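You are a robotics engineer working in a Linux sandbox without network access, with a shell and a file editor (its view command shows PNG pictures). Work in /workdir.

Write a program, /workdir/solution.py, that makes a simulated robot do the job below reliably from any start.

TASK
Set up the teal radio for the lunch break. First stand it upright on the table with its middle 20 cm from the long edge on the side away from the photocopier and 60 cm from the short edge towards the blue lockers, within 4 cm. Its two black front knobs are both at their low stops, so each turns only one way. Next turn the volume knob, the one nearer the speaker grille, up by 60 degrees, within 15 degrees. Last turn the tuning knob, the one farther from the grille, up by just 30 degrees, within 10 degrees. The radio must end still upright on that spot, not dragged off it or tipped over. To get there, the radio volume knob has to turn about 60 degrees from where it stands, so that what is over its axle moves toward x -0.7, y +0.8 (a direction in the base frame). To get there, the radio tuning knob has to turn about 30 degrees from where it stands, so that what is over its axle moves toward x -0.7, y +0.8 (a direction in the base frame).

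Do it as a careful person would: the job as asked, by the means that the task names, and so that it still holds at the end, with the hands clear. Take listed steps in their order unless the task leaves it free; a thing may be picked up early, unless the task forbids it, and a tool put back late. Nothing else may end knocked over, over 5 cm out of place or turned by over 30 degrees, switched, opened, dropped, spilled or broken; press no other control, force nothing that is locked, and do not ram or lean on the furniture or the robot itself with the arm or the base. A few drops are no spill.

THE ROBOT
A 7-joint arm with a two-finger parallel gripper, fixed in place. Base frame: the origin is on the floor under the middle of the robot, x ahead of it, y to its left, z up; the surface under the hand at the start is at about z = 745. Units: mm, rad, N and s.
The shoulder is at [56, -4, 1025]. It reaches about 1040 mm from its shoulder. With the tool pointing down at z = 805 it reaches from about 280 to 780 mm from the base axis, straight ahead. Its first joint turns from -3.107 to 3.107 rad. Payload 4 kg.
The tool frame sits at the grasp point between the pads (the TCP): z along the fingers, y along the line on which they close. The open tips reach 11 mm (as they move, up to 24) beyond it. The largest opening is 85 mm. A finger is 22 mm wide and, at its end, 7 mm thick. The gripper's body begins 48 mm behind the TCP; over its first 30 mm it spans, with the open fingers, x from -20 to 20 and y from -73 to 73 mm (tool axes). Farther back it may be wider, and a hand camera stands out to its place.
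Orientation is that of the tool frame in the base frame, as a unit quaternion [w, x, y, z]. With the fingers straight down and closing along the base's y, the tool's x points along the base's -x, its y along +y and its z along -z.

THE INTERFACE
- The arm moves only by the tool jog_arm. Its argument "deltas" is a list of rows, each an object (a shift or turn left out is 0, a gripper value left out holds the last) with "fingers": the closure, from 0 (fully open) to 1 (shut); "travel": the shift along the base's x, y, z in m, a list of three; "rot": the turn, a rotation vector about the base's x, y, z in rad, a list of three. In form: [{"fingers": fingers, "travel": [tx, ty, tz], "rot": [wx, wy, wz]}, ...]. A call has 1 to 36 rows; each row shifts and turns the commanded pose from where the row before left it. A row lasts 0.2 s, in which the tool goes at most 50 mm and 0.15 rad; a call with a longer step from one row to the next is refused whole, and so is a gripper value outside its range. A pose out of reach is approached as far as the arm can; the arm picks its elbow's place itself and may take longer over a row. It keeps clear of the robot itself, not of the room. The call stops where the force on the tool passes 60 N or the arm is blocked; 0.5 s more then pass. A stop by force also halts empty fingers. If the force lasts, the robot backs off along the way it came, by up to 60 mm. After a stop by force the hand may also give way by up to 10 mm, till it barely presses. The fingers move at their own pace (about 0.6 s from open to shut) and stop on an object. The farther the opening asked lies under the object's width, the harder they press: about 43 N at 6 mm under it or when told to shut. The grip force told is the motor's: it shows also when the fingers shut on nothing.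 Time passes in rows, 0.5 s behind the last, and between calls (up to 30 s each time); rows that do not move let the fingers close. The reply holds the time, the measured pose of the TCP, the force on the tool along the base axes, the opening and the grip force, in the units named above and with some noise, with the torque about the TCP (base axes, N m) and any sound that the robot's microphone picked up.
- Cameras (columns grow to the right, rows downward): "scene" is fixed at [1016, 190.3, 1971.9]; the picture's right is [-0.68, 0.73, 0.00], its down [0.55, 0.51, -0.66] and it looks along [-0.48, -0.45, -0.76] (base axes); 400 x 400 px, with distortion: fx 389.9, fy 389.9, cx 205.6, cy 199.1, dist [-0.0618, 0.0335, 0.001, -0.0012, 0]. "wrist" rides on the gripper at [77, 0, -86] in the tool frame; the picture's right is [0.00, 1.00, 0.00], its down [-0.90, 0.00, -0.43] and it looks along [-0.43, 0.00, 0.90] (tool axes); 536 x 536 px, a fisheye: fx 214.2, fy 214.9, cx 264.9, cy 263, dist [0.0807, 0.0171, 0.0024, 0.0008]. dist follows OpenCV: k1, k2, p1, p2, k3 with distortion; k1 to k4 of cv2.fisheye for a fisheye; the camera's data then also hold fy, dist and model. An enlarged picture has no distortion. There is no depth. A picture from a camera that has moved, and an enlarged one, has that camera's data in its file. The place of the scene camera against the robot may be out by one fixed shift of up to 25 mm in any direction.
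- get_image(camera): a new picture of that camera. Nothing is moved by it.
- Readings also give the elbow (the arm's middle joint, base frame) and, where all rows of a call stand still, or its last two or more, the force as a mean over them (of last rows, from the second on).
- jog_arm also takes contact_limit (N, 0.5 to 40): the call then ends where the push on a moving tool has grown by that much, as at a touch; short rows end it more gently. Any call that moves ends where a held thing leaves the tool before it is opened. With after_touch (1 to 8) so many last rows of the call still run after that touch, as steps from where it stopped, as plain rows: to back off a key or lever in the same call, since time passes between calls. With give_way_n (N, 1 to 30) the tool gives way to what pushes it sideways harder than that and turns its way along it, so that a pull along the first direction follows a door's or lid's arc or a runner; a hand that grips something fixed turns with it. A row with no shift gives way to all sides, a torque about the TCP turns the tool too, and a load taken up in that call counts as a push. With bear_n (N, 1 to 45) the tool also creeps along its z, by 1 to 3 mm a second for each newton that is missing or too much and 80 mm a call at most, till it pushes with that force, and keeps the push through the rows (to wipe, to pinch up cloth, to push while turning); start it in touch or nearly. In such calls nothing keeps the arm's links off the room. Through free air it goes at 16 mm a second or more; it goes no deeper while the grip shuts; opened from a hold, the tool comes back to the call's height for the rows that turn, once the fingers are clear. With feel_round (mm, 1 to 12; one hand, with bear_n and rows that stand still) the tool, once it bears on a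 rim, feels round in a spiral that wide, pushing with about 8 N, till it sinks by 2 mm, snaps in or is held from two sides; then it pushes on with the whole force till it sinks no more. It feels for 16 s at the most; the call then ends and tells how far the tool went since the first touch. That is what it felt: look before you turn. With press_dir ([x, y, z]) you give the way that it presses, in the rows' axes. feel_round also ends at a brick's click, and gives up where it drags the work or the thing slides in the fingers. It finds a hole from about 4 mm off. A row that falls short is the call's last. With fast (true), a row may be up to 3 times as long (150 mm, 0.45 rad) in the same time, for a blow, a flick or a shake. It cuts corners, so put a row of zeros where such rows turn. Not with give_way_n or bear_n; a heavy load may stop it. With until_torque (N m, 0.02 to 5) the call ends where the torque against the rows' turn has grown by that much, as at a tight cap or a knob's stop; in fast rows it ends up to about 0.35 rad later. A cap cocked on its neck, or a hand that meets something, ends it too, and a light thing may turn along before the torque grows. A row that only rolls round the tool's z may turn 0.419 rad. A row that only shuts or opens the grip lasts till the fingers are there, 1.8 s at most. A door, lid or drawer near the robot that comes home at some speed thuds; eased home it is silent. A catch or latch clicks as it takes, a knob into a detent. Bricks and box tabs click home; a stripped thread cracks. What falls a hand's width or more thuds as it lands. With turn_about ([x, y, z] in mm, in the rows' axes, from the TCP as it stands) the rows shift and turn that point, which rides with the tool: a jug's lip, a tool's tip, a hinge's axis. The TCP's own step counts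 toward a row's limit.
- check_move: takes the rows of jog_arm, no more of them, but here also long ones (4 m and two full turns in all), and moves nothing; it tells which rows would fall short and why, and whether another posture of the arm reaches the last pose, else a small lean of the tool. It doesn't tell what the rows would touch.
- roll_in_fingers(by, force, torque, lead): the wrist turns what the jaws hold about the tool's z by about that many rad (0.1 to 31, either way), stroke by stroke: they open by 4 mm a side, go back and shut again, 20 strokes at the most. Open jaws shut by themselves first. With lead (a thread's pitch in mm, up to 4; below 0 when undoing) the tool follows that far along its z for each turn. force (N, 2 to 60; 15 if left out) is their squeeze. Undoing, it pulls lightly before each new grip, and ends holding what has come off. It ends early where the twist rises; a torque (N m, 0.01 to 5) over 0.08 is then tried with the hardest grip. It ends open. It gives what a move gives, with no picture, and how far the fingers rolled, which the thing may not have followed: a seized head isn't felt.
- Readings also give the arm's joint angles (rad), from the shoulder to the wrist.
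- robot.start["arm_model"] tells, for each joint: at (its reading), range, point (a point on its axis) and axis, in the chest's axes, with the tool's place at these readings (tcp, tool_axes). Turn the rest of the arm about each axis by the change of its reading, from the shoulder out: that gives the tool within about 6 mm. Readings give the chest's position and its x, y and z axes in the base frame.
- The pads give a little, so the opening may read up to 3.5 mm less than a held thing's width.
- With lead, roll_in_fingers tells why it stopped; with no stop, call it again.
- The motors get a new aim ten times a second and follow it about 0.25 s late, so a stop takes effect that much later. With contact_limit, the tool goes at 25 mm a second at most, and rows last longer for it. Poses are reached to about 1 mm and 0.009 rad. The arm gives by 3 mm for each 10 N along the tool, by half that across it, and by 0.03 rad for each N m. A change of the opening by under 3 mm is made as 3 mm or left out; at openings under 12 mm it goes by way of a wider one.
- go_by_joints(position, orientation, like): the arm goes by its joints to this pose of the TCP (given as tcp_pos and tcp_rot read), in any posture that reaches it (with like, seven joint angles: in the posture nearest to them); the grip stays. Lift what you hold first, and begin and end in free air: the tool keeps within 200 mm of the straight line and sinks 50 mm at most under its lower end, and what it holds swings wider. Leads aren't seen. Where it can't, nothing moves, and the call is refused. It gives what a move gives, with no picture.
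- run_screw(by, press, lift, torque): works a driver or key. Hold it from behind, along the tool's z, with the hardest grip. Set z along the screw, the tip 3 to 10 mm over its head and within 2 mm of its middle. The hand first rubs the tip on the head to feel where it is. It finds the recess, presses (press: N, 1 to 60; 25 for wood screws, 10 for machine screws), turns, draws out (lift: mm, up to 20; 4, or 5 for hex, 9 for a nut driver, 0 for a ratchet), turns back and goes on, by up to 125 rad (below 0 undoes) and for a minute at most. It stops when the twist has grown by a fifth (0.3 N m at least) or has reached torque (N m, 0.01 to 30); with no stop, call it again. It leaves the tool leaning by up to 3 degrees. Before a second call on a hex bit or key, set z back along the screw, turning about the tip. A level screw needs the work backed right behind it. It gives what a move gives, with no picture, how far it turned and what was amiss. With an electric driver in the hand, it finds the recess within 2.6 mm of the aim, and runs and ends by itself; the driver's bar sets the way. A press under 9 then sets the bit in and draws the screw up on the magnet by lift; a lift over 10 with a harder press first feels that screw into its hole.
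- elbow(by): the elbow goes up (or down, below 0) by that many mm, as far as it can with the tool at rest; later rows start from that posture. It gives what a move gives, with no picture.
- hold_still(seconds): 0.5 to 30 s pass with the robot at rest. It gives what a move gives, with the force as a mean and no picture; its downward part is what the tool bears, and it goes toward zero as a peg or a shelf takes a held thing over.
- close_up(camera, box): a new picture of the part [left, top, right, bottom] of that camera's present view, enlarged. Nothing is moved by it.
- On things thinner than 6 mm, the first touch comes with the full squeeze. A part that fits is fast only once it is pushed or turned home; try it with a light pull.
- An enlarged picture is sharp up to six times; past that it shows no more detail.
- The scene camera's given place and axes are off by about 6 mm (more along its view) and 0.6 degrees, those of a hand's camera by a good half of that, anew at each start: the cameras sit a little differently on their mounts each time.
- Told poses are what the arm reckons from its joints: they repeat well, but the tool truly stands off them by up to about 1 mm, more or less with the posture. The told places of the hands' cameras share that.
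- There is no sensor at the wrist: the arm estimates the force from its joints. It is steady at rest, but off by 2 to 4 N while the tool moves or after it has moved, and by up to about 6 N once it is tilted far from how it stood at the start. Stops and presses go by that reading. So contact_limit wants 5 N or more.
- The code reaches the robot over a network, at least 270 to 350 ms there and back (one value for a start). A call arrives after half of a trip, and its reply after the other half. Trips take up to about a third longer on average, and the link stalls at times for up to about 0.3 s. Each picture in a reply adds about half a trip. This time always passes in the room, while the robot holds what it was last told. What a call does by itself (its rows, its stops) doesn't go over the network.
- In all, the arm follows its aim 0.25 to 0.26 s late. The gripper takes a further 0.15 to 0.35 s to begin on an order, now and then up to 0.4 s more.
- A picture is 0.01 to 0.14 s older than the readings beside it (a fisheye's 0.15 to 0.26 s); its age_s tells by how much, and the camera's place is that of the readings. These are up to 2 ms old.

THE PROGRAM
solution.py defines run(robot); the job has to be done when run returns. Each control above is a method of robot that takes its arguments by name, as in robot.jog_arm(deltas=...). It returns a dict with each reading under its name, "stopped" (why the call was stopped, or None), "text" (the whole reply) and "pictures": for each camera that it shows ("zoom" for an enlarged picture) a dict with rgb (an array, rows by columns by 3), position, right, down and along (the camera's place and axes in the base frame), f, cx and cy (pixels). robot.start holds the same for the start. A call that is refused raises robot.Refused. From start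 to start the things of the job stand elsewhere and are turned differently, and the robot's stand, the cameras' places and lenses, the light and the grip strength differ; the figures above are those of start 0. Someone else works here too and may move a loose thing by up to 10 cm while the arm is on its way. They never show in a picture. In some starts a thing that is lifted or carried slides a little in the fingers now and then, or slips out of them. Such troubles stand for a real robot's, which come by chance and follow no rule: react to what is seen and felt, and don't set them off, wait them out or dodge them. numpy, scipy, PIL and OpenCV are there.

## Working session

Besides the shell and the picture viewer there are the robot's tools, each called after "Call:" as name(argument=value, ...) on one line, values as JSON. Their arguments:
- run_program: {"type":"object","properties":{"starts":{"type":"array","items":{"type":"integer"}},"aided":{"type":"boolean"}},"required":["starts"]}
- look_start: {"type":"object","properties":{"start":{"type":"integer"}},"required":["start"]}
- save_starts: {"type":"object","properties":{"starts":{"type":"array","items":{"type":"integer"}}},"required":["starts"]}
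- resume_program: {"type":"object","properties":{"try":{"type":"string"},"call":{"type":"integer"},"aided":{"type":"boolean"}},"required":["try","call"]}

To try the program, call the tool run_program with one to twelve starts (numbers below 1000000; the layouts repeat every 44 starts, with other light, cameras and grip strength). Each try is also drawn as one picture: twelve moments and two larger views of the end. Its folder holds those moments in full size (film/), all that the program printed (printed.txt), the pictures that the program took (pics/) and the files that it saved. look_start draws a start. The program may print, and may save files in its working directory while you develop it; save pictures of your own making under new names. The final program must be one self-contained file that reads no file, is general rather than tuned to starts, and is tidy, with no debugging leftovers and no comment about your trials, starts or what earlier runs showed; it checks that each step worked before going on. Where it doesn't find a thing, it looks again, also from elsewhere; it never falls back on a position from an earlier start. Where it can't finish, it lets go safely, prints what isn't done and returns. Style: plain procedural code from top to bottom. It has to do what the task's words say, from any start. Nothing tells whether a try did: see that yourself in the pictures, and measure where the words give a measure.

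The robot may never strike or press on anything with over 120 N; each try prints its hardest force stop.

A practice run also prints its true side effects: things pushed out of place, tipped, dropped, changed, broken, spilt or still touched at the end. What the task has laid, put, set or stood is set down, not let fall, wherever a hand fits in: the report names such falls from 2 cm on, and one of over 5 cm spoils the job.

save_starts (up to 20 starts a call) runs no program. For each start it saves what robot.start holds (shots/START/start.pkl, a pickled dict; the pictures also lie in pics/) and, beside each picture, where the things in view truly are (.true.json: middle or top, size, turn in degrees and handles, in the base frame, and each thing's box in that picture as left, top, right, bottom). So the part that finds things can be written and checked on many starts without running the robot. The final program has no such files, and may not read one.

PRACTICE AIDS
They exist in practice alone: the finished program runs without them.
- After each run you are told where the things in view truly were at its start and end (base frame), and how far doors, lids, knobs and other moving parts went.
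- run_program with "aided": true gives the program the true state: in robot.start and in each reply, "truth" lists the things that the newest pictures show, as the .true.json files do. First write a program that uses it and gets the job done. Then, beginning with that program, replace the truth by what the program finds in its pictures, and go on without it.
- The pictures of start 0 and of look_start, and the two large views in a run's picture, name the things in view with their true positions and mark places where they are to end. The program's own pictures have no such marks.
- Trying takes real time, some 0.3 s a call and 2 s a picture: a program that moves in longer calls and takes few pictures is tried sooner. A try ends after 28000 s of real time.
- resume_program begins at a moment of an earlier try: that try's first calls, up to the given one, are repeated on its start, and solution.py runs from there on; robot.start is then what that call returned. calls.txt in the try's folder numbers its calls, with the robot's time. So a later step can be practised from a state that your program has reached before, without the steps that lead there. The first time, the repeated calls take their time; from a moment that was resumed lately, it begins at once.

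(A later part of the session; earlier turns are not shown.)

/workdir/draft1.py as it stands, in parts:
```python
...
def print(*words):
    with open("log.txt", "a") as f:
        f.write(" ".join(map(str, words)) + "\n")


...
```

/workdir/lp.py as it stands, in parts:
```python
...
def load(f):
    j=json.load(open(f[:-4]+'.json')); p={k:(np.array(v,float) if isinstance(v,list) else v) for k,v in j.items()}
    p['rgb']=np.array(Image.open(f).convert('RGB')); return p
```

View /workdir/runs/014_start200/film.png

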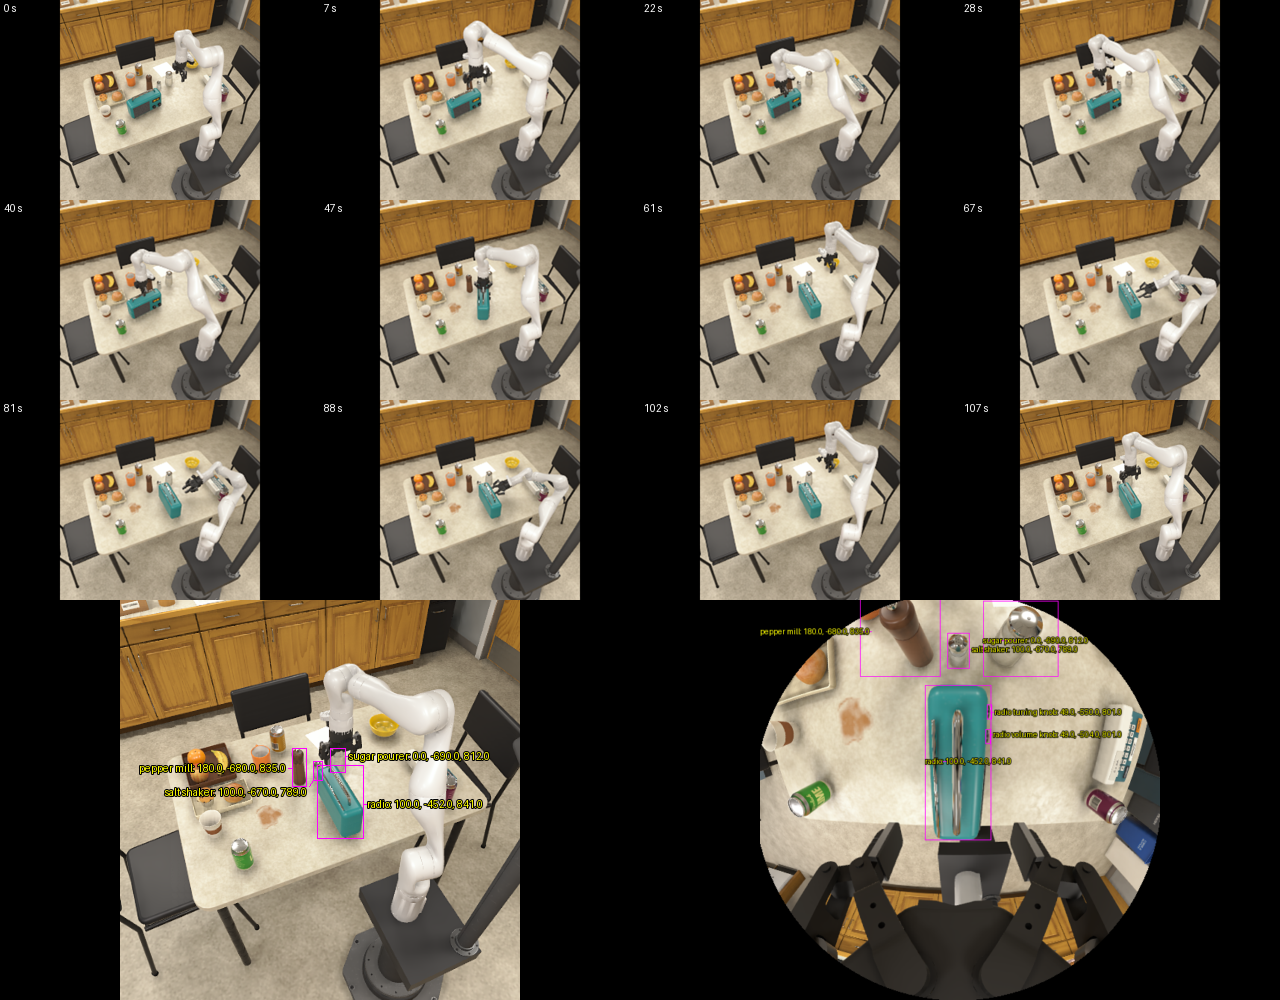

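Call:
run_program(starts=[212,213,214,215,216,217,218,219,220,221,222])

```text
start 212: the program ran to its end; ended at 109 s after 62 calls; force stops 0; side effects: none; picture: runs/015_start212/film.png
truly, at the start (base frame, mm): radio middle [373.0, -411.0, 841.0], turned 140.0 degrees; lunch table top [150.0, -650.0, 745.0], turned -90.0 degrees; radio volume knob middle [366.0, -338.0, 801.0], turned to 0.0 degrees (shut 0.0, open 270.0); radio tuning knob middle [330.0, -308.0, 801.0], turned to 0.0 degrees (shut 0.0, open 270.0)
truly, at the end (base frame, mm): radio middle [144.0, -447.0, 841.0], turned -89.0 degrees; lunch table top [150.0, -650.0, 745.0], turned -90.0 degrees; radio volume knob middle [93.0, -500.0, 801.0], turned to 60.0 degrees (shut 0.0, open 270.0); radio tuning knob middle [94.0, -547.0, 801.0], turned to 29.7 degrees (shut 0.0, open 270.0); pepper mill middle [230.0, -680.0, 835.0], turned -90.0 degrees; salt shaker middle [150.0, -670.0, 789.0], turned -90.0 degrees; sugar pourer middle [50.0, -690.0, 812.0], turned -90.0 degrees
truly, parts that move: radio volume knob turns from 0 (shut) to 270 (open) degrees: 0 at the start, 0 to 60 on the way, 60 at the end; radio tuning knob turns from 0 (shut) to 270 (open) degrees: 0 at the start, 0 to 30 on the way, 29.7 at the end; label maker g key slides from 0 (shut) to 2 (open) mm: -0 at the start, -0 to -0 on the way, -0 at the end; label maker f key slides from 0 (shut) to 2 (open) mm: -0 at the start, -0 to -0 on the way, -0 at the end; label maker h key slides from 0 (shut) to 2 (open) mm: -0 at the start, -0 to -0 on the way, -0 at the end; label maker d key slides from 0 (shut) to 2 (open) mm: -0 at the start, -0 to -0 on the way, -0 at the end; label maker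 j key slides from 0 (shut) to 2 (open) mm: -0 at the start, -0 to -0 on the way, -0 at the end; label maker k key slides from 0 (shut) to 2 (open) mm: -0 at the start, -0 to -0 on the way, -0 at the end
The radio stands on its spot, with both knobs turned up.

start 213: the program ran to its end; ended at 117 s after 75 calls; force stops 0; side effects: none; picture: runs/015_start213/film.png
truly, at the start (base frame, mm): radio middle [167.0, -294.0, 841.0], turned 19.0 degrees; lunch table top [100.0, -600.0, 745.0], turned -90.0 degrees; radio volume knob middle [233.0, -326.0, 801.0], turned to 0.0 degrees (shut 0.0, open 270.0); radio tuning knob middle [277.0, -311.0, 801.0], turned to 0.0 degrees (shut 0.0, open 270.0); empty lime can middle [500.0, -320.0, 806.0], turned -90.0 degrees; pepper mill middle [180.0, -630.0, 835.0], turned -90.0 degrees; salt shaker middle [100.0, -620.0, 789.0], turned -90.0 degrees; paper cup middle [570.0, -500.0, 790.0], turned -90.0 degrees; bread roll middle [455.0, -650.0, 772.0]; sugar pourer middle [0.0, -640.0, 812.0], turned -90.0 degrees
truly, at the end (base frame, mm): radio middle [103.0, -401.0, 841.0], turned -90.0 degrees; lunch table top [100.0, -600.0, 745.0], turned -90.0 degrees; radio volume knob middle [52.0, -454.0, 801.0], turned to 59.9 degrees (shut 0.0, open 270.0); radio tuning knob middle [52.0, -500.0, 801.0], turned to 29.7 degrees (shut 0.0, open 270.0); pepper mill middle [180.0, -630.0, 835.0], turned -90.0 degrees; salt shaker middle [100.0, -620.0, 789.0], turned -90.0 degrees; sugar pourer middle [0.0, -640.0, 812.0], turned -90.0 degrees
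truly, parts that move: radio volume knob turns from 0 (shut) to 270 (open) degrees: 0 at the start, 0 to 59.9 on the way, 59.9 at the end; radio tuning knob turns from 0 (shut) to 270 (open) degrees: 0 at the start, 0 to 29.7 on the way, 29.7 at the end; label maker j key slides from 0 (shut) to 2 (open) mm: -0 at the start, -0 to -0 on the way, -0 at the end; label maker k key slides from 0 (shut) to 2 (open) mm: -0 at the start, -0 to -0 on the way, -0 at the end; label maker l key slides from 0 (shut) to 2 (open) mm: -0 at the start, -0 to -0 on the way, -0 at the end; label maker v key slides from 0 (shut) to 2 (open) mm: -0 at the start, -0 to -0 on the way, -0 at the end; label maker c key slides from 0 (shut) to 2 (open) mm: -0 at the start, -0 to -0 on the way, -0 at the end; label maker b key slides from 0 (shut) to 2 (open) mm: -0 at the start, -0 to -0 on the way, -0 at the end
The radio stands on its spot, with both knobs turned up.

start 214: the program ran to its end; ended at 105 s after 61 calls; force stops 0; side effects: none; picture: runs/015_start214/film.png
truly, at the start (base frame, mm): radio middle [383.0, -512.0, 841.0], turned 162.0 degrees; lunch table top [200.0, -650.0, 745.0], turned -90.0 degrees; radio volume knob middle [350.0, -447.0, 801.0], turned to 0.0 degrees (shut 0.0, open 270.0); radio tuning knob middle [305.0, -433.0, 801.0], turned to 0.0 degrees (shut 0.0, open 270.0); empty lime can middle [600.0, -370.0, 806.0], turned -90.0 degrees; pepper mill middle [280.0, -680.0, 835.0], turned -90.0 degrees
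truly, at the end (base frame, mm): radio middle [202.0, -459.0, 841.0], turned -90.0 degrees; lunch table top [200.0, -650.0, 745.0], turned -90.0 degrees; radio volume knob middle [150.0, -510.0, 801.0], turned to 60.2 degrees (shut 0.0, open 270.0); radio tuning knob middle [150.0, -557.0, 801.0], turned to 30.5 degrees (shut 0.0, open 270.0); pepper mill middle [280.0, -680.0, 835.0], turned -90.0 degrees; salt shaker middle [200.0, -670.0, 789.0], turned -90.0 degrees; sugar pourer middle [100.0, -690.0, 812.0], turned -90.0 degrees
truly, parts that move: radio volume knob turns from 0 (shut) to 270 (open) degrees: 0 at the start, 0 to 60.2 on the way, 60.2 at the end; radio tuning knob turns from 0 (shut) to 270 (open) degrees: 0 at the start, 0 to 30.5 on the way, 30.5 at the end; label maker h key slides from 0 (shut) to 2 (open) mm: -0 at the start, -0 to -0 on the way, -0 at the end; label maker j key slides from 0 (shut) to 2 (open) mm: -0 at the start, -0 to -0 on the way, -0 at the end; label maker k key slides from 0 (shut) to 2 (open) mm: -0 at the start, -0 to -0 on the way, -0 at the end; label maker l key slides from 0 (shut) to 2 (open) mm: -0 at the start, -0 to -0 on the way, -0 at the end; label maker v key slides from 0 (shut) to 2 (open) mm: -0 at the start, -0 to -0 on the way, -0 at the end; label maker b key slides from 0 (shut) to 2 (open) mm: -0 at the start, -0 to -0 on the way, -0 at the end
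The radio stands on its spot, with both knobs turned up.

start 215: the program ran to its end; ended at 110 s after 63 calls; force stops 0; side effects: none; picture: runs/015_start215/film.png
truly, at the start (base frame, mm): radio middle [320.0, -365.0, 841.0], turned -104.0 degrees; lunch table top [150.0, -650.0, 745.0], turned -90.0 degrees; radio volume knob middle [257.0, -403.0, 801.0], turned to 0.0 degrees (shut 0.0, open 270.0); radio tuning knob middle [246.0, -449.0, 801.0], turned to 0.0 degrees (shut 0.0, open 270.0); empty lime can middle [550.0, -370.0, 806.0], turned -90.0 degrees; paper cup middle [620.0, -550.0, 790.0], turned -90.0 degrees; pepper mill middle [230.0, -680.0, 835.0], turned -90.0 degrees
truly, at the end (base frame, mm): radio middle [153.0, -447.0, 841.0], turned -92.0 degrees; lunch table top [150.0, -650.0, 745.0], turned -90.0 degrees; radio volume knob middle [100.0, -498.0, 801.0], turned to 59.4 degrees (shut 0.0, open 270.0); radio tuning knob middle [99.0, -545.0, 801.0], turned to 28.7 degrees (shut 0.0, open 270.0); pepper mill middle [230.0, -680.0, 835.0], turned -90.0 degrees; salt shaker middle [150.0, -670.0, 789.0], turned -90.0 degrees; sugar pourer middle [50.0, -690.0, 812.0], turned -90.0 degrees
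truly, parts that move: radio volume knob turns from 0 (shut) to 270 (open) degrees: 0 at the start, 0 to 59.4 on the way, 59.4 at the end; radio tuning knob turns from 0 (shut) to 270 (open) degrees: 0 at the start, 0 to 28.7 on the way, 28.7 at the end; label maker t key slides from 0 (shut) to 2 (open) mm: -0 at the start, -0 to -0 on the way, -0 at the end; label maker y key slides from 0 (shut) to 2 (open) mm: -0 at the start, -0 to -0 on the way, -0 at the end; label maker r key slides from 0 (shut) to 2 (open) mm: -0 at the start, -0 to -0 on the way, -0 at the end; label maker u key slides from 0 (shut) to 2 (open) mm: -0 at the start, -0 to -0 on the way, -0 at the end; label maker e key slides from 0 (shut) to 2 (open) mm: -0 at the start, -0 to -0 on the way, -0 at the end; label maker i key slides from 0 (shut) to 2 (open) mm: -0 at the start, -0 to -0 on the way, -0 at the end
The radio stands on its spot, with both knobs turned up.

start 216: the program ran to its end; ended at 94 s after 60 calls; force stops 0; side effects: none; picture: runs/015_start216/film.png
truly, at the start (base frame, mm): radio middle [290.0, -282.0, 841.0], turned -29.0 degrees; lunch table top [100.0, -600.0, 745.0], turned -90.0 degrees; radio volume knob middle [310.0, -352.0, 801.0], turned to 0.0 degrees (shut 0.0, open 270.0); radio tuning knob middle [351.0, -375.0, 801.0], turned to 0.0 degrees (shut 0.0, open 270.0); pepper mill middle [180.0, -630.0, 835.0], turned -90.0 degrees; salt shaker middle [100.0, -620.0, 789.0], turned -90.0 degrees; sugar pourer middle [0.0, -640.0, 812.0], turned -90.0 degrees; empty lime can middle [500.0, -320.0, 806.0], turned -90.0 degrees
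truly, at the end (base frame, mm): radio middle [95.0, -401.0, 841.0], turned -91.0 degrees; lunch table top [100.0, -600.0, 745.0], turned -90.0 degrees; radio volume knob middle [42.0, -452.0, 801.0], turned to 60.2 degrees (shut 0.0, open 270.0); radio tuning knob middle [41.0, -499.0, 801.0], turned to 30.4 degrees (shut 0.0, open 270.0); pepper mill middle [180.0, -630.0, 835.0], turned -90.0 degrees; salt shaker middle [100.0, -620.0, 789.0], turned -90.0 degrees; sugar pourer middle [0.0, -640.0, 812.0], turned -90.0 degrees
truly, parts that move: radio volume knob turns from 0 (shut) to 270 (open) degrees: 0 at the start, 0 to 60.2 on the way, 60.2 at the end; radio tuning knob turns from 0 (shut) to 270 (open) degrees: 0 at the start, 0 to 30.4 on the way, 30.4 at the end; label maker t key slides from 0 (shut) to 2 (open) mm: -0 at the start, -0 to -0 on the way, -0 at the end; label maker y key slides from 0 (shut) to 2 (open) mm: -0 at the start, -0 to -0 on the way, -0 at the end; label maker r key slides from 0 (shut) to 2 (open) mm: -0 at the start, -0 to -0 on the way, -0 at the end; label maker u key slides from 0 (shut) to 2 (open) mm: -0 at the start, -0 to -0 on the way, -0 at the end; label maker e key slides from 0 (shut) to 2 (open) mm: -0 at the start, -0 to -0 on the way, -0 at the end; label maker i key slides from 0 (shut) to 2 (open) mm: -0 at the start, -0 to -0 on the way, -0 at the end
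The radio stands on its spot, with both knobs turned up.

start 217: the program ran to its end; ended at 108 s after 65 calls; force stops 0; side effects: none; picture: runs/015_start217/film.png
truly, at the start (base frame, mm): radio middle [369.0, -577.0, 841.0], turned 98.0 degrees; radio volume knob middle [413.0, -518.0, 801.0], turned to 0.0 degrees (shut 0.0, open 270.0); radio tuning knob middle [406.0, -472.0, 801.0], turned to 0.0 degrees (shut 0.0, open 270.0); empty lime can middle [550.0, -320.0, 806.0], turned -90.0 degrees
truly, at the end (base frame, mm): radio middle [155.0, -408.0, 841.0], turned -90.0 degrees; lunch table top [150.0, -600.0, 745.0], turned -90.0 degrees; radio volume knob middle [104.0, -461.0, 801.0], turned to 60.3 degrees (shut 0.0, open 270.0); radio tuning knob middle [104.0, -507.0, 801.0], turned to 30.3 degrees (shut 0.0, open 270.0); pepper mill middle [230.0, -630.0, 835.0], turned -90.0 degrees; salt shaker middle [150.0, -620.0, 789.0], turned -90.0 degrees; sugar pourer middle [50.0, -640.0, 812.0], turned -90.0 degrees
truly, parts that move: radio volume knob turns from 0 (shut) to 270 (open) degrees: 0 at the start, 0 to 60.3 on the way, 60.3 at the end; radio tuning knob turns from 0 (shut) to 270 (open) degrees: 0 at the start, 0 to 30.3 on the way, 30.3 at the end; label maker k key slides from 0 (shut) to 2 (open) mm: -0 at the start, -0 to -0 on the way, -0 at the end; label maker l key slides from 0 (shut) to 2 (open) mm: -0 at the start, -0 to -0 on the way, -0 at the end; label maker v key slides from 0 (shut) to 2 (open) mm: -0 at the start, -0 to -0 on the way, -0 at the end; label maker b key slides from 0 (shut) to 2 (open) mm: -0 at the start, -0 to -0 on the way, -0 at the end; label maker c key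 slides from 0 (shut) to 2 (open) mm: -0 at the start, -0 to -0 on the way, -0 at the end; label maker n key slides from 0 (shut) to 2 (open) mm: -0 at the start, -0 to -0 on the way, -0 at the end
The radio stands on its spot, with both knobs turned up.

start 218: the program ran to its end; ended at 85 s after 52 calls; force stops 0; side effects: radio tipped; picture: runs/015_start218/film.png
truly, at the start (base frame, mm): radio middle [396.0, -456.0, 841.0], turned 6.0 degrees; radio volume knob middle [453.0, -501.0, 801.0], turned to 0.0 degrees (shut 0.0, open 270.0); radio tuning knob middle [500.0, -496.0, 801.0], turned to 0.0 degrees (shut 0.0, open 270.0); empty lime can middle [600.0, -370.0, 806.0], turned -90.0 degrees
truly, at the end (base frame, mm): radio middle [38.0, -492.0, 800.0], turned -88.0 degrees; lunch table top [200.0, -650.0, 745.0], turned -90.0 degrees; sugar pourer middle [100.0, -690.0, 812.0], turned -90.0 degrees; salt shaker middle [200.0, -670.0, 789.0], turned -90.0 degrees; pepper mill middle [280.0, -680.0, 835.0], turned -90.0 degrees; empty cherry can middle [-220.0, -350.0, 806.0], turned -40.0 degrees; label maker middle [-262.0, -515.0, 776.0], turned -90.0 degrees; label maker f key middle [-268.0, -495.0, 774.0], slid to -0.0 (shut 0.0, open 2.0); label maker d key middle [-268.0, -475.0, 774.0], slid to -0.0 (shut 0.0, open 2.0); label maker g key middle [-268.0, -515.0, 774.0], slid to -0.0 (shut 0.0, open 2.0); label maker s key middle [-268.0, -455.0, 774.0], slid to -0.0 (shut 0.0, open 2.0); label maker h key middle [-268.0, -535.0, 774.0], slid to -0.0 (shut 0.0, open 2.0); label maker a key middle [-268.0, -435.0, 774.0], slid to -0.0 (shut 0.0, open 2.0); label maker j key middle [-268.0, -555.0, 774.0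], slid to -0.0 (shut 0.0, open 2.0); label maker k key middle [-268.0, -575.0, 774.0], slid to -0.0 (shut 0.0, open 2.0); label maker l key middle [-268.0, -595.0, 774.0], slid to -0.0 (shut 0.0, open 2.0)
truly, parts that move: radio volume knob turns from 0 (shut) to 270 (open) degrees: 0 at the start, 0 to 1.8 on the way, 0.3 at the end; radio tuning knob turns from 0 (shut) to 270 (open) degrees: 0 at the start, 0 to 0.1 on the way, 0 at the end; label maker l key slides from 0 (shut) to 2 (open) mm: -0 at the start, -0 to -0 on the way, -0 at the end; label maker x key slides from 0 (shut) to 2 (open) mm: -0 at the start, -0 to -0 on the way, -0 at the end; label maker c key slides from 0 (shut) to 2 (open) mm: -0 at the start, -0 to -0 on the way, -0 at the end; label maker z key slides from 0 (shut) to 2 (open) mm: -0 at the start, -0 to -0 on the way, -0 at the end; label maker v key slides from 0 (shut) to 2 (open) mm: -0 at the start, -0 to -0 on the way, -0 at the end; label maker b key slides from 0 (shut) to 2 (open) mm: -0 at the start, -0 to -0 on the way, -0 at the end
Stopped: the radio was not seen standing upright
Not done: standing the radio on its spot, turning up the volume knob, turning up the tuning knob

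start 219: the program ran to its end; ended at 91 s after 58 calls; force stops 0; side effects: none; picture: runs/015_start219/film.png
truly, at the start (base frame, mm): radio middle [216.0, -518.0, 841.0], turned -111.0 degrees; lunch table top [150.0, -700.0, 745.0], turned -90.0 degrees; radio volume knob middle [150.0, -549.0, 801.0], turned to 0.0 degrees (shut 0.0, open 270.0); radio tuning knob middle [133.0, -593.0, 801.0], turned to 0.0 degrees (shut 0.0, open 270.0); empty cherry can middle [-270.0, -400.0, 806.0], turned -40.0 degrees; label maker q key middle [-298.0, -475.0, 774.0], slid to -0.0 (shut 0.0, open 2.0); label maker w key middle [-298.0, -495.0, 774.0], slid to -0.0 (shut 0.0, open 2.0); label maker e key middle [-298.0, -515.0, 774.0], slid to -0.0 (shut 0.0, open 2.0); label maker a key middle [-318.0, -485.0, 774.0], slid to -0.0 (shut 0.0, open 2.0); label maker s key middle [-318.0, -505.0, 774.0], slid to -0.0 (shut 0.0, open 2.0); label maker r key middle [-298.0, -535.0, 774.0], slid to -0.0 (shut 0.0, open 2.0); label maker d key middle [-318.0, -525.0, 774.0], slid to -0.0 (shut 0.0, open 2.0); label maker t key middle [-298.0, -555.0, 774.0], slid to -0.0 (shut 0.0, open 2.0); label maker z key middle [-338.0, -505.0, 774.0], slid to -0.0 (shut 0.0, open 2.0); label maker f key middle [-318.0, -545.0, 774.0], slid to -0.0 (shut 0.0, open 2.0); label maker x key middle [-338.0, -525.0, 774.0], slid to -0.0 (shut 0.0, open 2.0)
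truly, at the end (base frame, mm): radio middle [151.0, -498.0, 841.0], turned -91.0 degrees; lunch table top [150.0, -700.0, 745.0], turned -90.0 degrees; radio volume knob middle [99.0, -549.0, 801.0], turned to 60.2 degrees (shut 0.0, open 270.0); radio tuning knob middle [98.0, -596.0, 801.0], turned to 30.6 degrees (shut 0.0, open 270.0); pepper mill middle [230.0, -730.0, 835.0], turned -90.0 degrees; salt shaker middle [150.0, -720.0, 789.0], turned -90.0 degrees; sugar pourer middle [50.0, -740.0, 812.0], turned -90.0 degrees
truly, parts that move: radio volume knob turns from 0 (shut) to 270 (open) degrees: 0 at the start, 0 to 60.3 on the way, 60.2 at the end; radio tuning knob turns from 0 (shut) to 270 (open) degrees: 0 at the start, 0 to 30.6 on the way, 30.6 at the end; label maker q key slides from 0 (shut) to 2 (open) mm: -0 at the start, -0 to -0 on the way, -0 at the end; label maker w key slides from 0 (shut) to 2 (open) mm: -0 at the start, -0 to -0 on the way, -0 at the end; label maker e key slides from 0 (shut) to 2 (open) mm: -0 at the start, -0 to -0 on the way, -0 at the end; label maker a key slides from 0 (shut) to 2 (open) mm: -0 at the start, -0 to -0 on the way, -0 at the end; label maker s key slides from 0 (shut) to 2 (open) mm: -0 at the start, -0 to -0 on the way, -0 at the end; label maker r key slides from 0 (shut) to 2 (open) mm: -0 at the start, -0 to -0 on the way, -0 at the end
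The radio stands on its spot, with both knobs turned up.

start 220: the program ran to its end; ended at 122 s after 76 calls; force stops 0; side effects: none; picture: runs/015_start220/film.png
truly, at the start (base frame, mm): radio middle [259.0, -340.0, 841.0], turned 131.0 degrees; lunch table top [100.0, -650.0, 745.0], turned -90.0 degrees; radio volume knob middle [263.0, -267.0, 801.0], turned to 0.0 degrees (shut 0.0, open 270.0); radio tuning knob middle [233.0, -232.0, 801.0], turned to 0.0 degrees (shut 0.0, open 270.0); empty lime can middle [500.0, -370.0, 806.0], turned -90.0 degrees
truly, at the end (base frame, mm): radio middle [98.0, -455.0, 841.0], turned -91.0 degrees; lunch table top [100.0, -650.0, 745.0], turned -90.0 degrees; radio volume knob middle [46.0, -506.0, 801.0], turned to 60.7 degrees (shut 0.0, open 270.0); radio tuning knob middle [46.0, -553.0, 801.0], turned to 29.7 degrees (shut 0.0, open 270.0); pepper mill middle [180.0, -680.0, 835.0], turned -90.0 degrees; salt shaker middle [100.0, -670.0, 789.0], turned -90.0 degrees; sugar pourer middle [0.0, -690.0, 812.0], turned -90.0 degrees
truly, parts that move: radio volume knob turns from 0 (shut) to 270 (open) degrees: 0 at the start, 0 to 60.7 on the way, 60.7 at the end; radio tuning knob turns from 0 (shut) to 270 (open) degrees: 0 at the start, 0 to 29.7 on the way, 29.7 at the end; label maker h key slides from 0 (shut) to 2 (open) mm: -0 at the start, -0 to -0 on the way, -0 at the end; label maker j key slides from 0 (shut) to 2 (open) mm: -0 at the start, -0 to -0 on the way, -0 at the end; label maker k key slides from 0 (shut) to 2 (open) mm: -0 at the start, -0 to -0 on the way, -0 at the end; label maker l key slides from 0 (shut) to 2 (open) mm: -0 at the start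, -0 to -0 on the way, -0 at the end; label maker v key slides from 0 (shut) to 2 (open) mm: -0 at the start, -0 to -0 on the way, -0 at the end; label maker b key slides from 0 (shut) to 2 (open) mm: -0 at the start, -0 to -0 on the way, -0 at the end
The radio stands on its spot, with both knobs turned up.

start 221: the program ran to its end; ended at 95 s after 60 calls; force stops 0; side effects: none; picture: runs/015_start221/film.png
truly, at the start (base frame, mm): radio middle [229.0, -466.0, 841.0], turned -179.0 degrees; lunch table top [150.0, -700.0, 745.0], turned -90.0 degrees; radio volume knob middle [176.0, -416.0, 801.0], turned to 0.0 degrees (shut 0.0, open 270.0); radio tuning knob middle [129.0, -416.0, 801.0], turned to 0.0 degrees (shut 0.0, open 270.0); empty lime can middle [550.0, -420.0, 806.0], turned -90.0 degrees; pepper mill middle [230.0, -730.0, 835.0], turned -90.0 degrees; salt shaker middle [150.0, -720.0, 789.0], turned -90.0 degrees
truly, at the end (base frame, mm): radio middle [143.0, -504.0, 841.0], turned -90.0 degrees; lunch table top [150.0, -700.0, 745.0], turned -90.0 degrees; radio volume knob middle [92.0, -556.0, 801.0], turned to 59.6 degrees (shut 0.0, open 270.0); radio tuning knob middle [92.0, -603.0, 801.0], turned to 29.7 degrees (shut 0.0, open 270.0); pepper mill middle [230.0, -730.0, 835.0], turned -90.0 degrees; salt shaker middle [150.0, -720.0, 789.0], turned -90.0 degrees; sugar pourer middle [50.0, -740.0, 812.0], turned -90.0 degrees
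truly, parts that move: radio volume knob turns from 0 (shut) to 270 (open) degrees: 0 at the start, 0 to 59.6 on the way, 59.6 at the end; radio tuning knob turns from 0 (shut) to 270 (open) degrees: 0 at the start, 0 to 29.7 on the way, 29.7 at the end; label maker g key slides from 0 (shut) to 2 (open) mm: -0 at the start, -0 to -0 on the way, -0 at the end; label maker f key slides from 0 (shut) to 2 (open) mm: -0 at the start, -0 to -0 on the way, -0 at the end; label maker h key slides from 0 (shut) to 2 (open) mm: -0 at the start, -0 to -0 on the way, -0 at the end; label maker d key slides from 0 (shut) to 2 (open) mm: -0 at the start, -0 to -0 on the way, -0 at the end; label maker j key slides from 0 (shut) to 2 (open) mm: -0 at the start, -0 to -0 on the way, -0 at the end; label maker k key slides from 0 (shut) to 2 (open) mm: -0 at the start, -0 to -0 on the way, -0 at the end
The radio stands on its spot, with both knobs turned up.

start 222: the program ran to its end; ended at 100 s after 62 calls; force stops 0; side effects: none; picture: runs/015_start222/film.png
truly, at the start (base frame, mm): radio middle [341.0, -405.0, 841.0], turned 14.0 degrees; radio volume knob middle [404.0, -443.0, 801.0], turned to 0.0 degrees (shut 0.0, open 270.0); radio tuning knob middle [449.0, -431.0, 801.0], turned to 0.0 degrees (shut 0.0, open 270.0); empty lime can middle [600.0, -370.0, 806.0], turned -90.0 degrees
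truly, at the end (base frame, mm): radio middle [198.0, -457.0, 841.0], turned -89.0 degrees; lunch table top [200.0, -650.0, 745.0], turned -90.0 degrees; radio volume knob middle [147.0, -510.0, 801.0], turned to 59.9 degrees (shut 0.0, open 270.0); radio tuning knob middle [148.0, -556.0, 801.0], turned to 29.7 degrees (shut 0.0, open 270.0); pepper mill middle [280.0, -680.0, 835.0], turned -90.0 degrees; salt shaker middle [200.0, -670.0, 789.0], turned -90.0 degrees; sugar pourer middle [100.0, -690.0, 812.0], turned -90.0 degrees
truly, parts that move: radio volume knob turns from 0 (shut) to 270 (open) degrees: 0 at the start, 0 to 59.9 on the way, 59.9 at the end; radio tuning knob turns from 0 (shut) to 270 (open) degrees: 0 at the start, 0 to 29.7 on the way, 29.7 at the end; label maker h key slides from 0 (shut) to 2 (open) mm: -0 at the start, -0 to -0 on the way, -0 at the end; label maker j key slides from 0 (shut) to 2 (open) mm: -0 at the start, -0 to -0 on the way, -0 at the end; label maker k key slides from 0 (shut) to 2 (open) mm: -0 at the start, -0 to -0 on the way, -0 at the end; label maker l key slides from 0 (shut) to 2 (open) mm: -0 at the start, -0 to -0 on the way, -0 at the end; label maker v key slides from 0 (shut) to 2 (open) mm: -0 at the start, -0 to -0 on the way, -0 at the end; label maker b key slides from 0 (shut) to 2 (open) mm: -0 at the start, -0 to -0 on the way, -0 at the end
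The radio stands on its spot, with both knobs turned up.
```

View /workdir/runs/015_start218/film.png

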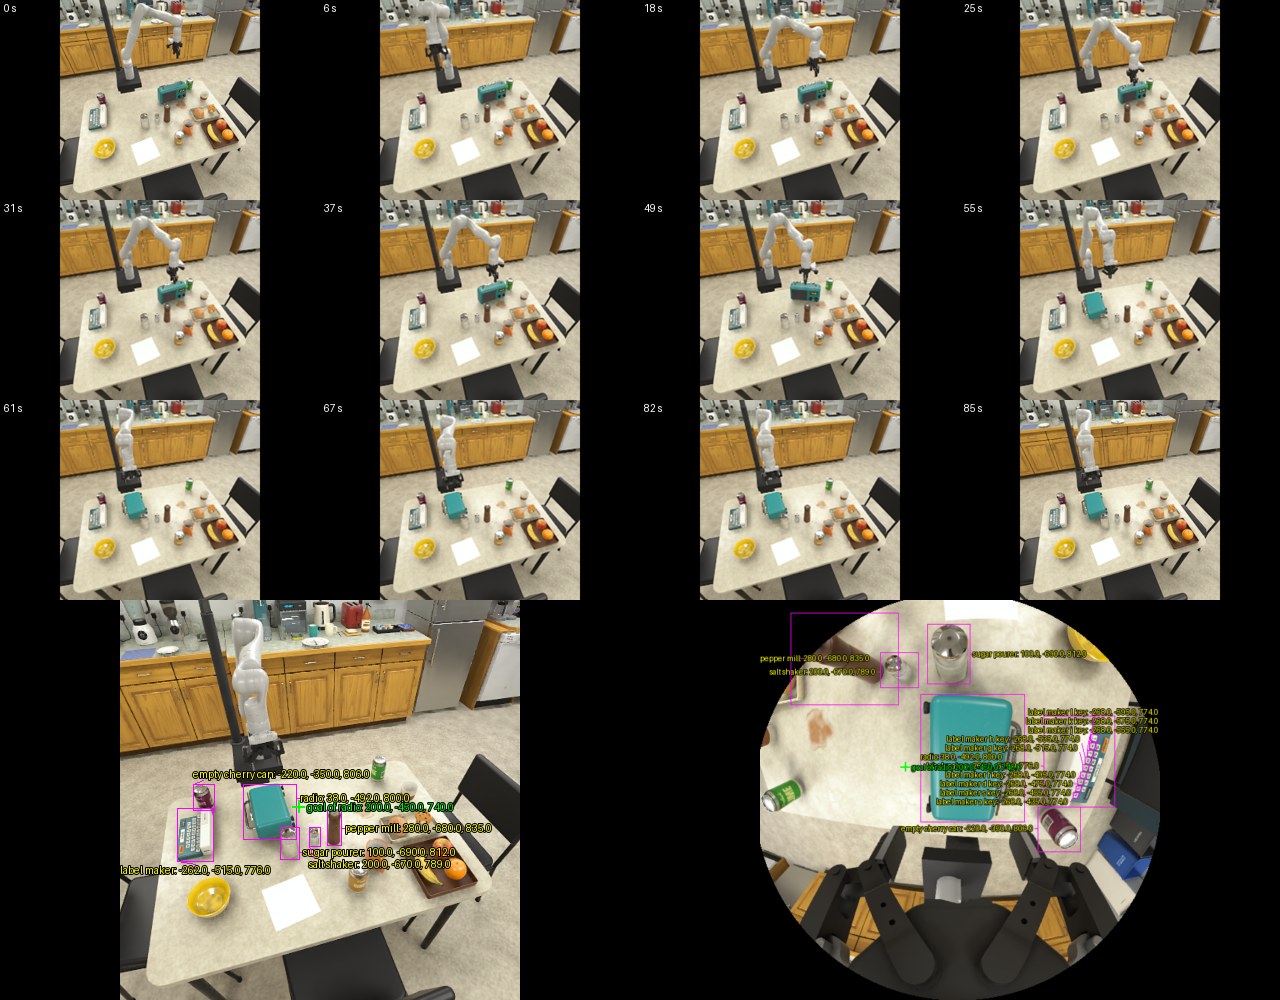

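```bash
cd /workdir && cat runs/015_start218/calls.txt; ls runs/015_start218/pics runs/015_start218/film; cat devtail.py; cat logsum.py
```

```text
1 0.9 s jog_arm
2 5.8 s jog_arm
3 6.1 s get_image
4 9.5 s jog_arm
5 9.8 s get_image
6 11.7 s jog_arm
7 12.1 s get_image
8 17.5 s jog_arm
9 17.8 s get_image
10 19.4 s jog_arm
11 19.7 s get_image
12 21.8 s jog_arm
13 25.0 s jog_arm
14 25.3 s get_image
15 27.8 s jog_arm
16 29.5 s jog_arm
17 31.1 s jog_arm
18 32.5 s jog_arm
19 34.1 s jog_arm
20 35.2 s jog_arm
21 35.5 s get_image
22 37.1 s jog_arm
23 37.4 s get_image
24 39.8 s jog_arm
25 42.2 s jog_arm
26 42.5 s get_image
27 45.2 s jog_arm
28 46.9 s jog_arm
29 49.4 s jog_arm
30 51.8 s jog_arm
31 53.7 s jog_arm
32 55.1 s jog_arm
33 57.0 s jog_arm
34 58.0 s jog_arm
35 58.3 s get_image
36 60.5 s jog_arm
37 60.9 s get_image
38 62.7 s jog_arm
39 63.0 s get_image
40 64.6 s jog_arm
41 65.0 s get_image
42 66.6 s jog_arm
43 66.9 s get_image
44 69.7 s jog_arm
45 70.0 s get_image
46 73.3 s jog_arm
47 73.6 s get_image
48 76.4 s jog_arm
49 76.7 s get_image
50 81.9 s jog_arm
51 82.2 s get_image
52 84.6 s jog_arm
runs/015_start218/film:
00_0s.png
01_6s.png
02_18s.png
03_25s.png
04_31s.png
05_37s.png
06_49s.png
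07_55s.png
08_61s.png
09_67s.png
10_82s.png
11_85s.png

runs/015_start218/pics:
000_scene.json
000_scene.png
000_wrist.json
000_wrist.png
004_wrist.json
004_wrist.png
006_wrist.json
006_wrist.png
009_wrist.json
009_wrist.png
012_wrist.json
012_wrist.png
014_wrist.json
014_wrist.png
018_wrist.json
018_wrist.png
026_wrist.json
026_wrist.png
029_wrist.json
029_wrist.png
033_wrist.json
033_wrist.png
044_wrist.json
044_wrist.png
047_wrist.json
047_wrist.png
049_wrist.json
049_wrist.png
051_wrist.json
051_wrist.png
054_wrist.json
054_wrist.png
056_wrist.json
056_wrist.png
059_wrist.json
059_wrist.png
061_wrist.json
061_wrist.png
064_wrist.json
064_wrist.png


# ---- development logging
import functools as _ft
np.set_printoptions(precision=2, suppress=True, linewidth=200)
_LOG = {}
def _log(*w):
    with open("log.txt", "a") as f:
        f.write(" ".join(map(str, w)) + "\n")
def _wrap(name):
    fn = globals()[name]
    def inner(*a, **k):
        out = fn(*a, **k)
        arm = a[0] if isinstance(a[0], dict) and "now" in a[0] else None
        if name == "follow":
            if not out: _log("  follow FALSE", arm["now"]["stopped"] and arm["now"]["stopped"][:60], tcp(arm), arm["now"]["opening"], arm["now"]["ft_force"], arm["now"]["joint angles"], k)
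        else:
            _log(name, out, *([] if arm is None else [arm["now"]["time_s"], "op", arm["now"]["opening"], "F", arm["now"]["ft_force"], "z", tcp(arm)[2], "q7", arm["now"]["joint angles"][6]]))
        return out
    globals()[name] = inner
for _n in ("follow", "survey", "fit_radio", "still_there", "see_knob", "grip_handle", "carry", "twist_knob", "hover_over_radio"):
    _wrap(_n)
import sys,glob,re
for d in sorted(glob.glob(sys.argv[1])):
    L=open(d+'/log.txt').read().split('\n'); out=[]
    for l in L:
        if 'FALSE' in l and 'force on the tool changed' in l and "'contact_limit': 9" in l: continue
        if 'FALSE' in l or 'False' in l or 'None' in l: out.append('   '+re.sub(r'np.float64|array','',l)[:210])
        elif l.startswith('carry') and len([x for x in L if x.startswith('carry')])>1: out.append('   '+l[:140])
    print(d,'carries',sum(l.startswith('carry') for l in L),'twists',sum(l.startswith('twist') for l in L),'shares',[round(float(re.search(r'float64\(([\d.]+)\)',l)[1]),2) for l in L if l.startswith('fit_radio') and 'float64' in l][:12])
    if out: print('\n'.join(out))
```

```bash
cd /workdir && cp clean.py clean_v1.py && cat > probe.py <<'E'
def run(robot):
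    s = robot.start
    print(s["text"][:1500])
    print("stopped:", s["stopped"])
    p = robot.get_image(camera="wrist")
    robot.close_up(camera="scene", box=[100, 130, 280, 310])
    print([ (t.get("name"), t) for t in p.get("truth", []) if "radio" in str(t)][:1])
E
cp probe.py solution.py
```

```text
(no output)
```

Call:
resume_program(try="runs/015_start218", call=30, aided=true)

```text
start 218: the program ran to its end; ended at 53 s after 2 calls; force stops 0; side effects: radio is still touched; picture: runs/016_start218/film.png
truly, at the start (base frame, mm): radio middle [396.0, -456.0, 841.0], turned 6.0 degrees; radio volume knob middle [453.0, -501.0, 801.0], turned to 0.0 degrees (shut 0.0, open 270.0); radio tuning knob middle [500.0, -496.0, 801.0], turned to 0.0 degrees (shut 0.0, open 270.0); empty lime can middle [600.0, -370.0, 806.0], turned -90.0 degrees
truly, at the end (base frame, mm): radio middle [262.0, -452.0, 859.0], turned -59.0 degrees; lunch table top [200.0, -650.0, 745.0], turned -90.0 degrees; radio volume knob middle [245.0, -524.0, 819.0], turned to 0.0 degrees (shut 0.0, open 270.0); radio tuning knob middle [269.0, -564.0, 820.0], turned to 0.0 degrees (shut 0.0, open 270.0); pepper mill middle [280.0, -680.0, 835.0], turned -90.0 degrees; salt shaker middle [200.0, -670.0, 789.0], turned -90.0 degrees; sugar pourer middle [100.0, -690.0, 812.0], turned -90.0 degrees; empty lime can middle [600.0, -370.0, 806.0], turned -90.0 degrees; bread roll middle [555.0, -700.0, 772.0]; orange mug middle [400.0, -839.0, 793.0], turned -90.0 degrees
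truly, parts that move: radio volume knob turns from 0 (shut) to 270 (open) degrees: 0 at the start, 0 to 0 on the way, 0 at the end; radio tuning knob turns from 0 (shut) to 270 (open) degrees: 0 at the start, 0 to 0 on the way, 0 at the end
time_s: 51.8
tcp_pos: [262.3, -452.4, 961.0]
tcp_rot: [0.0, 0.875, -0.485, 0.002]
ft_force: [0.9, -0.5, -11.7]
wrist_torque: [0.12, -0.02, 0.02]
opening: 11.5
grasp_force: 42.3
joint angles: [-0.99, 0.511, 0.26, 1.468, -0.138, 1.178, 0.258]
elbow: [169.0, -175.7, 1391.1]
joints allow a turn about the tool's z of: [4.014, -3.84]
chest position: [0.2, -0.1, 1025.0]
chest axes: [[1.0, 0.0, -0.0001], [0.0, 1.0, 0.0002], [0.0001, -0.0002, 1.0]]
stopped: None
[('radio', {'name': 'radio', 'centre': [261.0, -452.0, 859.0], 'size': [260.0, 86.0, 192.0], 'yaw': -59.0, 'tilt': 0, 'foot_top_z': [763.0, 956.0], 'handles': [[262.0, -452.0, 947.0]]})]
```

Call:
resume_program(try="runs/015_start218", call=31, aided=true)

```text
start 218: the program ran to its end; ended at 55 s after 2 calls; force stops 0; side effects: radio is still touched; picture: runs/017_start218/film.png
truly, at the start (base frame, mm): radio middle [396.0, -456.0, 841.0], turned 6.0 degrees; radio volume knob middle [453.0, -501.0, 801.0], turned to 0.0 degrees (shut 0.0, open 270.0); radio tuning knob middle [500.0, -496.0, 801.0], turned to 0.0 degrees (shut 0.0, open 270.0); empty lime can middle [600.0, -370.0, 806.0], turned -90.0 degrees
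truly, at the end (base frame, mm): radio middle [201.0, -451.0, 859.0], turned -90.0 degrees; lunch table top [200.0, -650.0, 745.0], turned -90.0 degrees; radio volume knob middle [149.0, -503.0, 819.0], turned to 0.0 degrees (shut 0.0, open 270.0); radio tuning knob middle [149.0, -550.0, 819.0], turned to 0.0 degrees (shut 0.0, open 270.0); pepper mill middle [280.0, -680.0, 835.0], turned -90.0 degrees; salt shaker middle [200.0, -670.0, 789.0], turned -90.0 degrees; sugar pourer middle [100.0, -690.0, 812.0], turned -90.0 degrees; empty lime can middle [600.0, -370.0, 806.0], turned -90.0 degrees
truly, parts that move: radio volume knob turns from 0 (shut) to 270 (open) degrees: 0 at the start, 0 to 0 on the way, 0 at the end; radio tuning knob turns from 0 (shut) to 270 (open) degrees: 0 at the start, 0 to 0 on the way, 0 at the end
time_s: 54.0
tcp_pos: [202.4, -452.4, 960.4]
tcp_rot: [0.001, -0.706, 0.708, 0.004]
ft_force: [2.5, -0.9, -9.6]
wrist_torque: [0.27, 0.13, 0.14]
opening: 11.5
grasp_force: 42.3
joint angles: [-0.998, 0.483, 0.412, 1.538, -0.199, 1.171, -0.127]
elbow: [162.0, -169.7, 1396.1]
joints allow a turn about the tool's z of: [3.665, -4.363]
chest position: [0.2, -0.1, 1025.0]
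chest axes: [[1.0, 0.0, -0.0001], [0.0, 1.0, 0.0002], [0.0001, -0.0002, 1.0]]
stopped: None
[('radio', {'name': 'radio', 'centre': [201.0, -451.0, 859.0], 'size': [260.0, 86.0, 192.0], 'yaw': -90.0, 'tilt': 1, 'foot_top_z': [762.0, 956.0], 'handles': [[203.0, -451.0, 947.0]]})]
```

Call:
resume_program(try="runs/015_start218", call=16, aided=true)

```text
start 218: the program ran to its end; ended at 31 s after 2 calls; force stops 0; side effects: none; picture: runs/018_start218/film.png
truly, at the start (base frame, mm): radio middle [396.0, -456.0, 841.0], turned 6.0 degrees; radio volume knob middle [453.0, -501.0, 801.0], turned to 0.0 degrees (shut 0.0, open 270.0); radio tuning knob middle [500.0, -496.0, 801.0], turned to 0.0 degrees (shut 0.0, open 270.0); empty lime can middle [600.0, -370.0, 806.0], turned -90.0 degrees
truly, at the end (base frame, mm): radio middle [393.0, -451.0, 841.0], turned 9.0 degrees; lunch table top [200.0, -650.0, 745.0], turned -90.0 degrees; radio volume knob middle [452.0, -494.0, 801.0], turned to 0.0 degrees (shut 0.0, open 270.0); radio tuning knob middle [499.0, -487.0, 801.0], turned to 0.0 degrees (shut 0.0, open 270.0); empty lime can middle [600.0, -370.0, 806.0], turned -90.0 degrees; pepper mill middle [280.0, -680.0, 835.0], turned -90.0 degrees; paper cup middle [670.0, -550.0, 790.0], turned -90.0 degrees; salt shaker middle [200.0, -670.0, 789.0], turned -90.0 degrees; bread roll middle [555.0, -700.0, 772.0]; bread tray middle [610.0, -700.0, 757.0], turned -90.0 degrees; muffin middle [665.0, -705.0, 786.0], turned -90.0 degrees; sugar pourer middle [100.0, -690.0, 812.0], turned -90.0 degrees; orange mug middle [400.0, -839.0, 793.0], turned -90.0 degrees
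truly, parts that move: radio volume knob turns from 0 (shut) to 270 (open) degrees: 0 at the start, 0 to 0 on the way, 0 at the end; radio tuning knob turns from 0 (shut) to 270 (open) degrees: 0 at the start, 0 to 0 on the way, 0 at the end
time_s: 29.5
tcp_pos: [396.7, -453.4, 964.2]
tcp_rot: [0.004, 0.998, 0.059, 0.002]
ft_force: [1.7, 0.4, 0.6]
wrist_torque: [-0.1, 0.15, 0.13]
opening: 2.8
grasp_force: 2.1
joint angles: [-0.949, 0.663, -0.03, 1.175, 0.021, 1.295, 1.038]
elbow: [207.0, -213.7, 1356.1]
joints allow a turn about the tool's z of: [4.712, -2.443]
chest position: [0.1, -0.0, 1025.0]
chest axes: [[1.0, 0.0, 0.0], [0.0, 1.0, 0.0], [0.0, 0.0, 1.0]]
stopped: None
[('radio', {'name': 'radio', 'centre': [393.0, -451.0, 841.0], 'size': [260.0, 86.0, 192.0], 'yaw': 9.0, 'tilt': 0, 'foot_top_z': [745.0, 937.0], 'handles': [[393.0, -451.0, 929.0]]})]
```

Call:
resume_program(try="runs/015_start218", call=17, aided=true)

```text
start 218: the program ran to its end; ended at 32 s after 2 calls; force stops 0; side effects: none; picture: runs/019_start218/film.png
truly, at the start (base frame, mm): radio middle [396.0, -456.0, 841.0], turned 6.0 degrees; radio volume knob middle [453.0, -501.0, 801.0], turned to 0.0 degrees (shut 0.0, open 270.0); radio tuning knob middle [500.0, -496.0, 801.0], turned to 0.0 degrees (shut 0.0, open 270.0); empty lime can middle [600.0, -370.0, 806.0], turned -90.0 degrees
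truly, at the end (base frame, mm): radio middle [393.0, -451.0, 841.0], turned 9.0 degrees; lunch table top [200.0, -650.0, 745.0], turned -90.0 degrees; radio volume knob middle [452.0, -494.0, 801.0], turned to 0.0 degrees (shut 0.0, open 270.0); radio tuning knob middle [499.0, -487.0, 801.0], turned to 0.0 degrees (shut 0.0, open 270.0); empty lime can middle [600.0, -370.0, 806.0], turned -90.0 degrees; pepper mill middle [280.0, -680.0, 835.0], turned -90.0 degrees; paper cup middle [670.0, -550.0, 790.0], turned -90.0 degrees; salt shaker middle [200.0, -670.0, 789.0], turned -90.0 degrees; bread roll middle [555.0, -700.0, 772.0]; bread tray middle [610.0, -700.0, 757.0], turned -90.0 degrees; muffin middle [665.0, -705.0, 786.0], turned -90.0 degrees; sugar pourer middle [100.0, -690.0, 812.0], turned -90.0 degrees; orange mug middle [400.0, -839.0, 793.0], turned -90.0 degrees
truly, parts that move: radio volume knob turns from 0 (shut) to 270 (open) degrees: 0 at the start, 0 to 0 on the way, 0 at the end; radio tuning knob turns from 0 (shut) to 270 (open) degrees: 0 at the start, 0 to 0 on the way, 0 at the end
time_s: 31.1
tcp_pos: [396.5, -453.1, 960.5]
tcp_rot: [0.003, 0.998, 0.059, 0.001]
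ft_force: [1.1, -1.4, 1.5]
mean force: [1.15, -1.27, 1.66]
wrist_torque: [0.17, 0.07, 0.04]
opening: 46.9
grasp_force: 0.1
joint angles: [-0.948, 0.667, -0.03, 1.18, 0.021, 1.29, 1.038]
elbow: [206.9, -215.0, 1355.0]
joints allow a turn about the tool's z of: [4.712, -2.443]
chest position: [0.1, -0.0, 1025.0]
chest axes: [[1.0, 0.0, 0.0], [0.0, 1.0, 0.0], [0.0, 0.0, 1.0]]
stopped: None
[('radio', {'name': 'radio', 'centre': [393.0, -451.0, 841.0], 'size': [260.0, 86.0, 192.0], 'yaw': 9.0, 'tilt': 0, 'foot_top_z': [745.0, 937.0], 'handles': [[393.0, -451.0, 929.0]]})]
```

```bash
cd /workdir && python - <<'E'
import json
for n in ('033','044','047'):
    d=json.load(open(f'runs/015_start218/pics/{n}_wrist.json')); print(n,{k:d[k] for k in d if k in('position','right','down','along','age_s')})
from PIL import Image
ims=[Image.open('runs/015_start218/film/06_49s.png'),Image.open('runs/015_start218/film/07_55s.png'),Image.open('runs/015_start218/pics/044_wrist.png')]
print([i.size for i in ims])
W=Image.new('RGB',(1800,600))
for k,i in enumerate(ims):
    if k<2: i=i.crop((80,80,300,300))
    W.paste(i.resize((600,600),Image.LANCZOS),(600*k,0))
W.save('tmp_218.png')
E
```

```text
033 {'position': [469.3, -435.5, 1027.2], 'right': [0.1601, -0.9871, 0.0014], 'down': [-0.8898, -0.1437, 0.4331], 'along': [-0.4274, -0.0706, -0.9013], 'age_s': 0.21}
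044 {'position': [210.6, -529.8, 1124.8], 'right': [-0.9992, -0.0398, 0.0032], 'down': [-0.0345, 0.9023, 0.4298], 'along': [-0.02, 0.4294, -0.9029], 'age_s': 0.191}
047 {'position': [63.7, -553.7, 1125.0], 'right': [-0.9993, 0.038, -0.0069], 'down': [0.0313, 0.9016, 0.4314], 'along': [0.0225, 0.4309, -0.9021], 'age_s': 0.186}
[(640, 400), (640, 400), (536, 536)]
```

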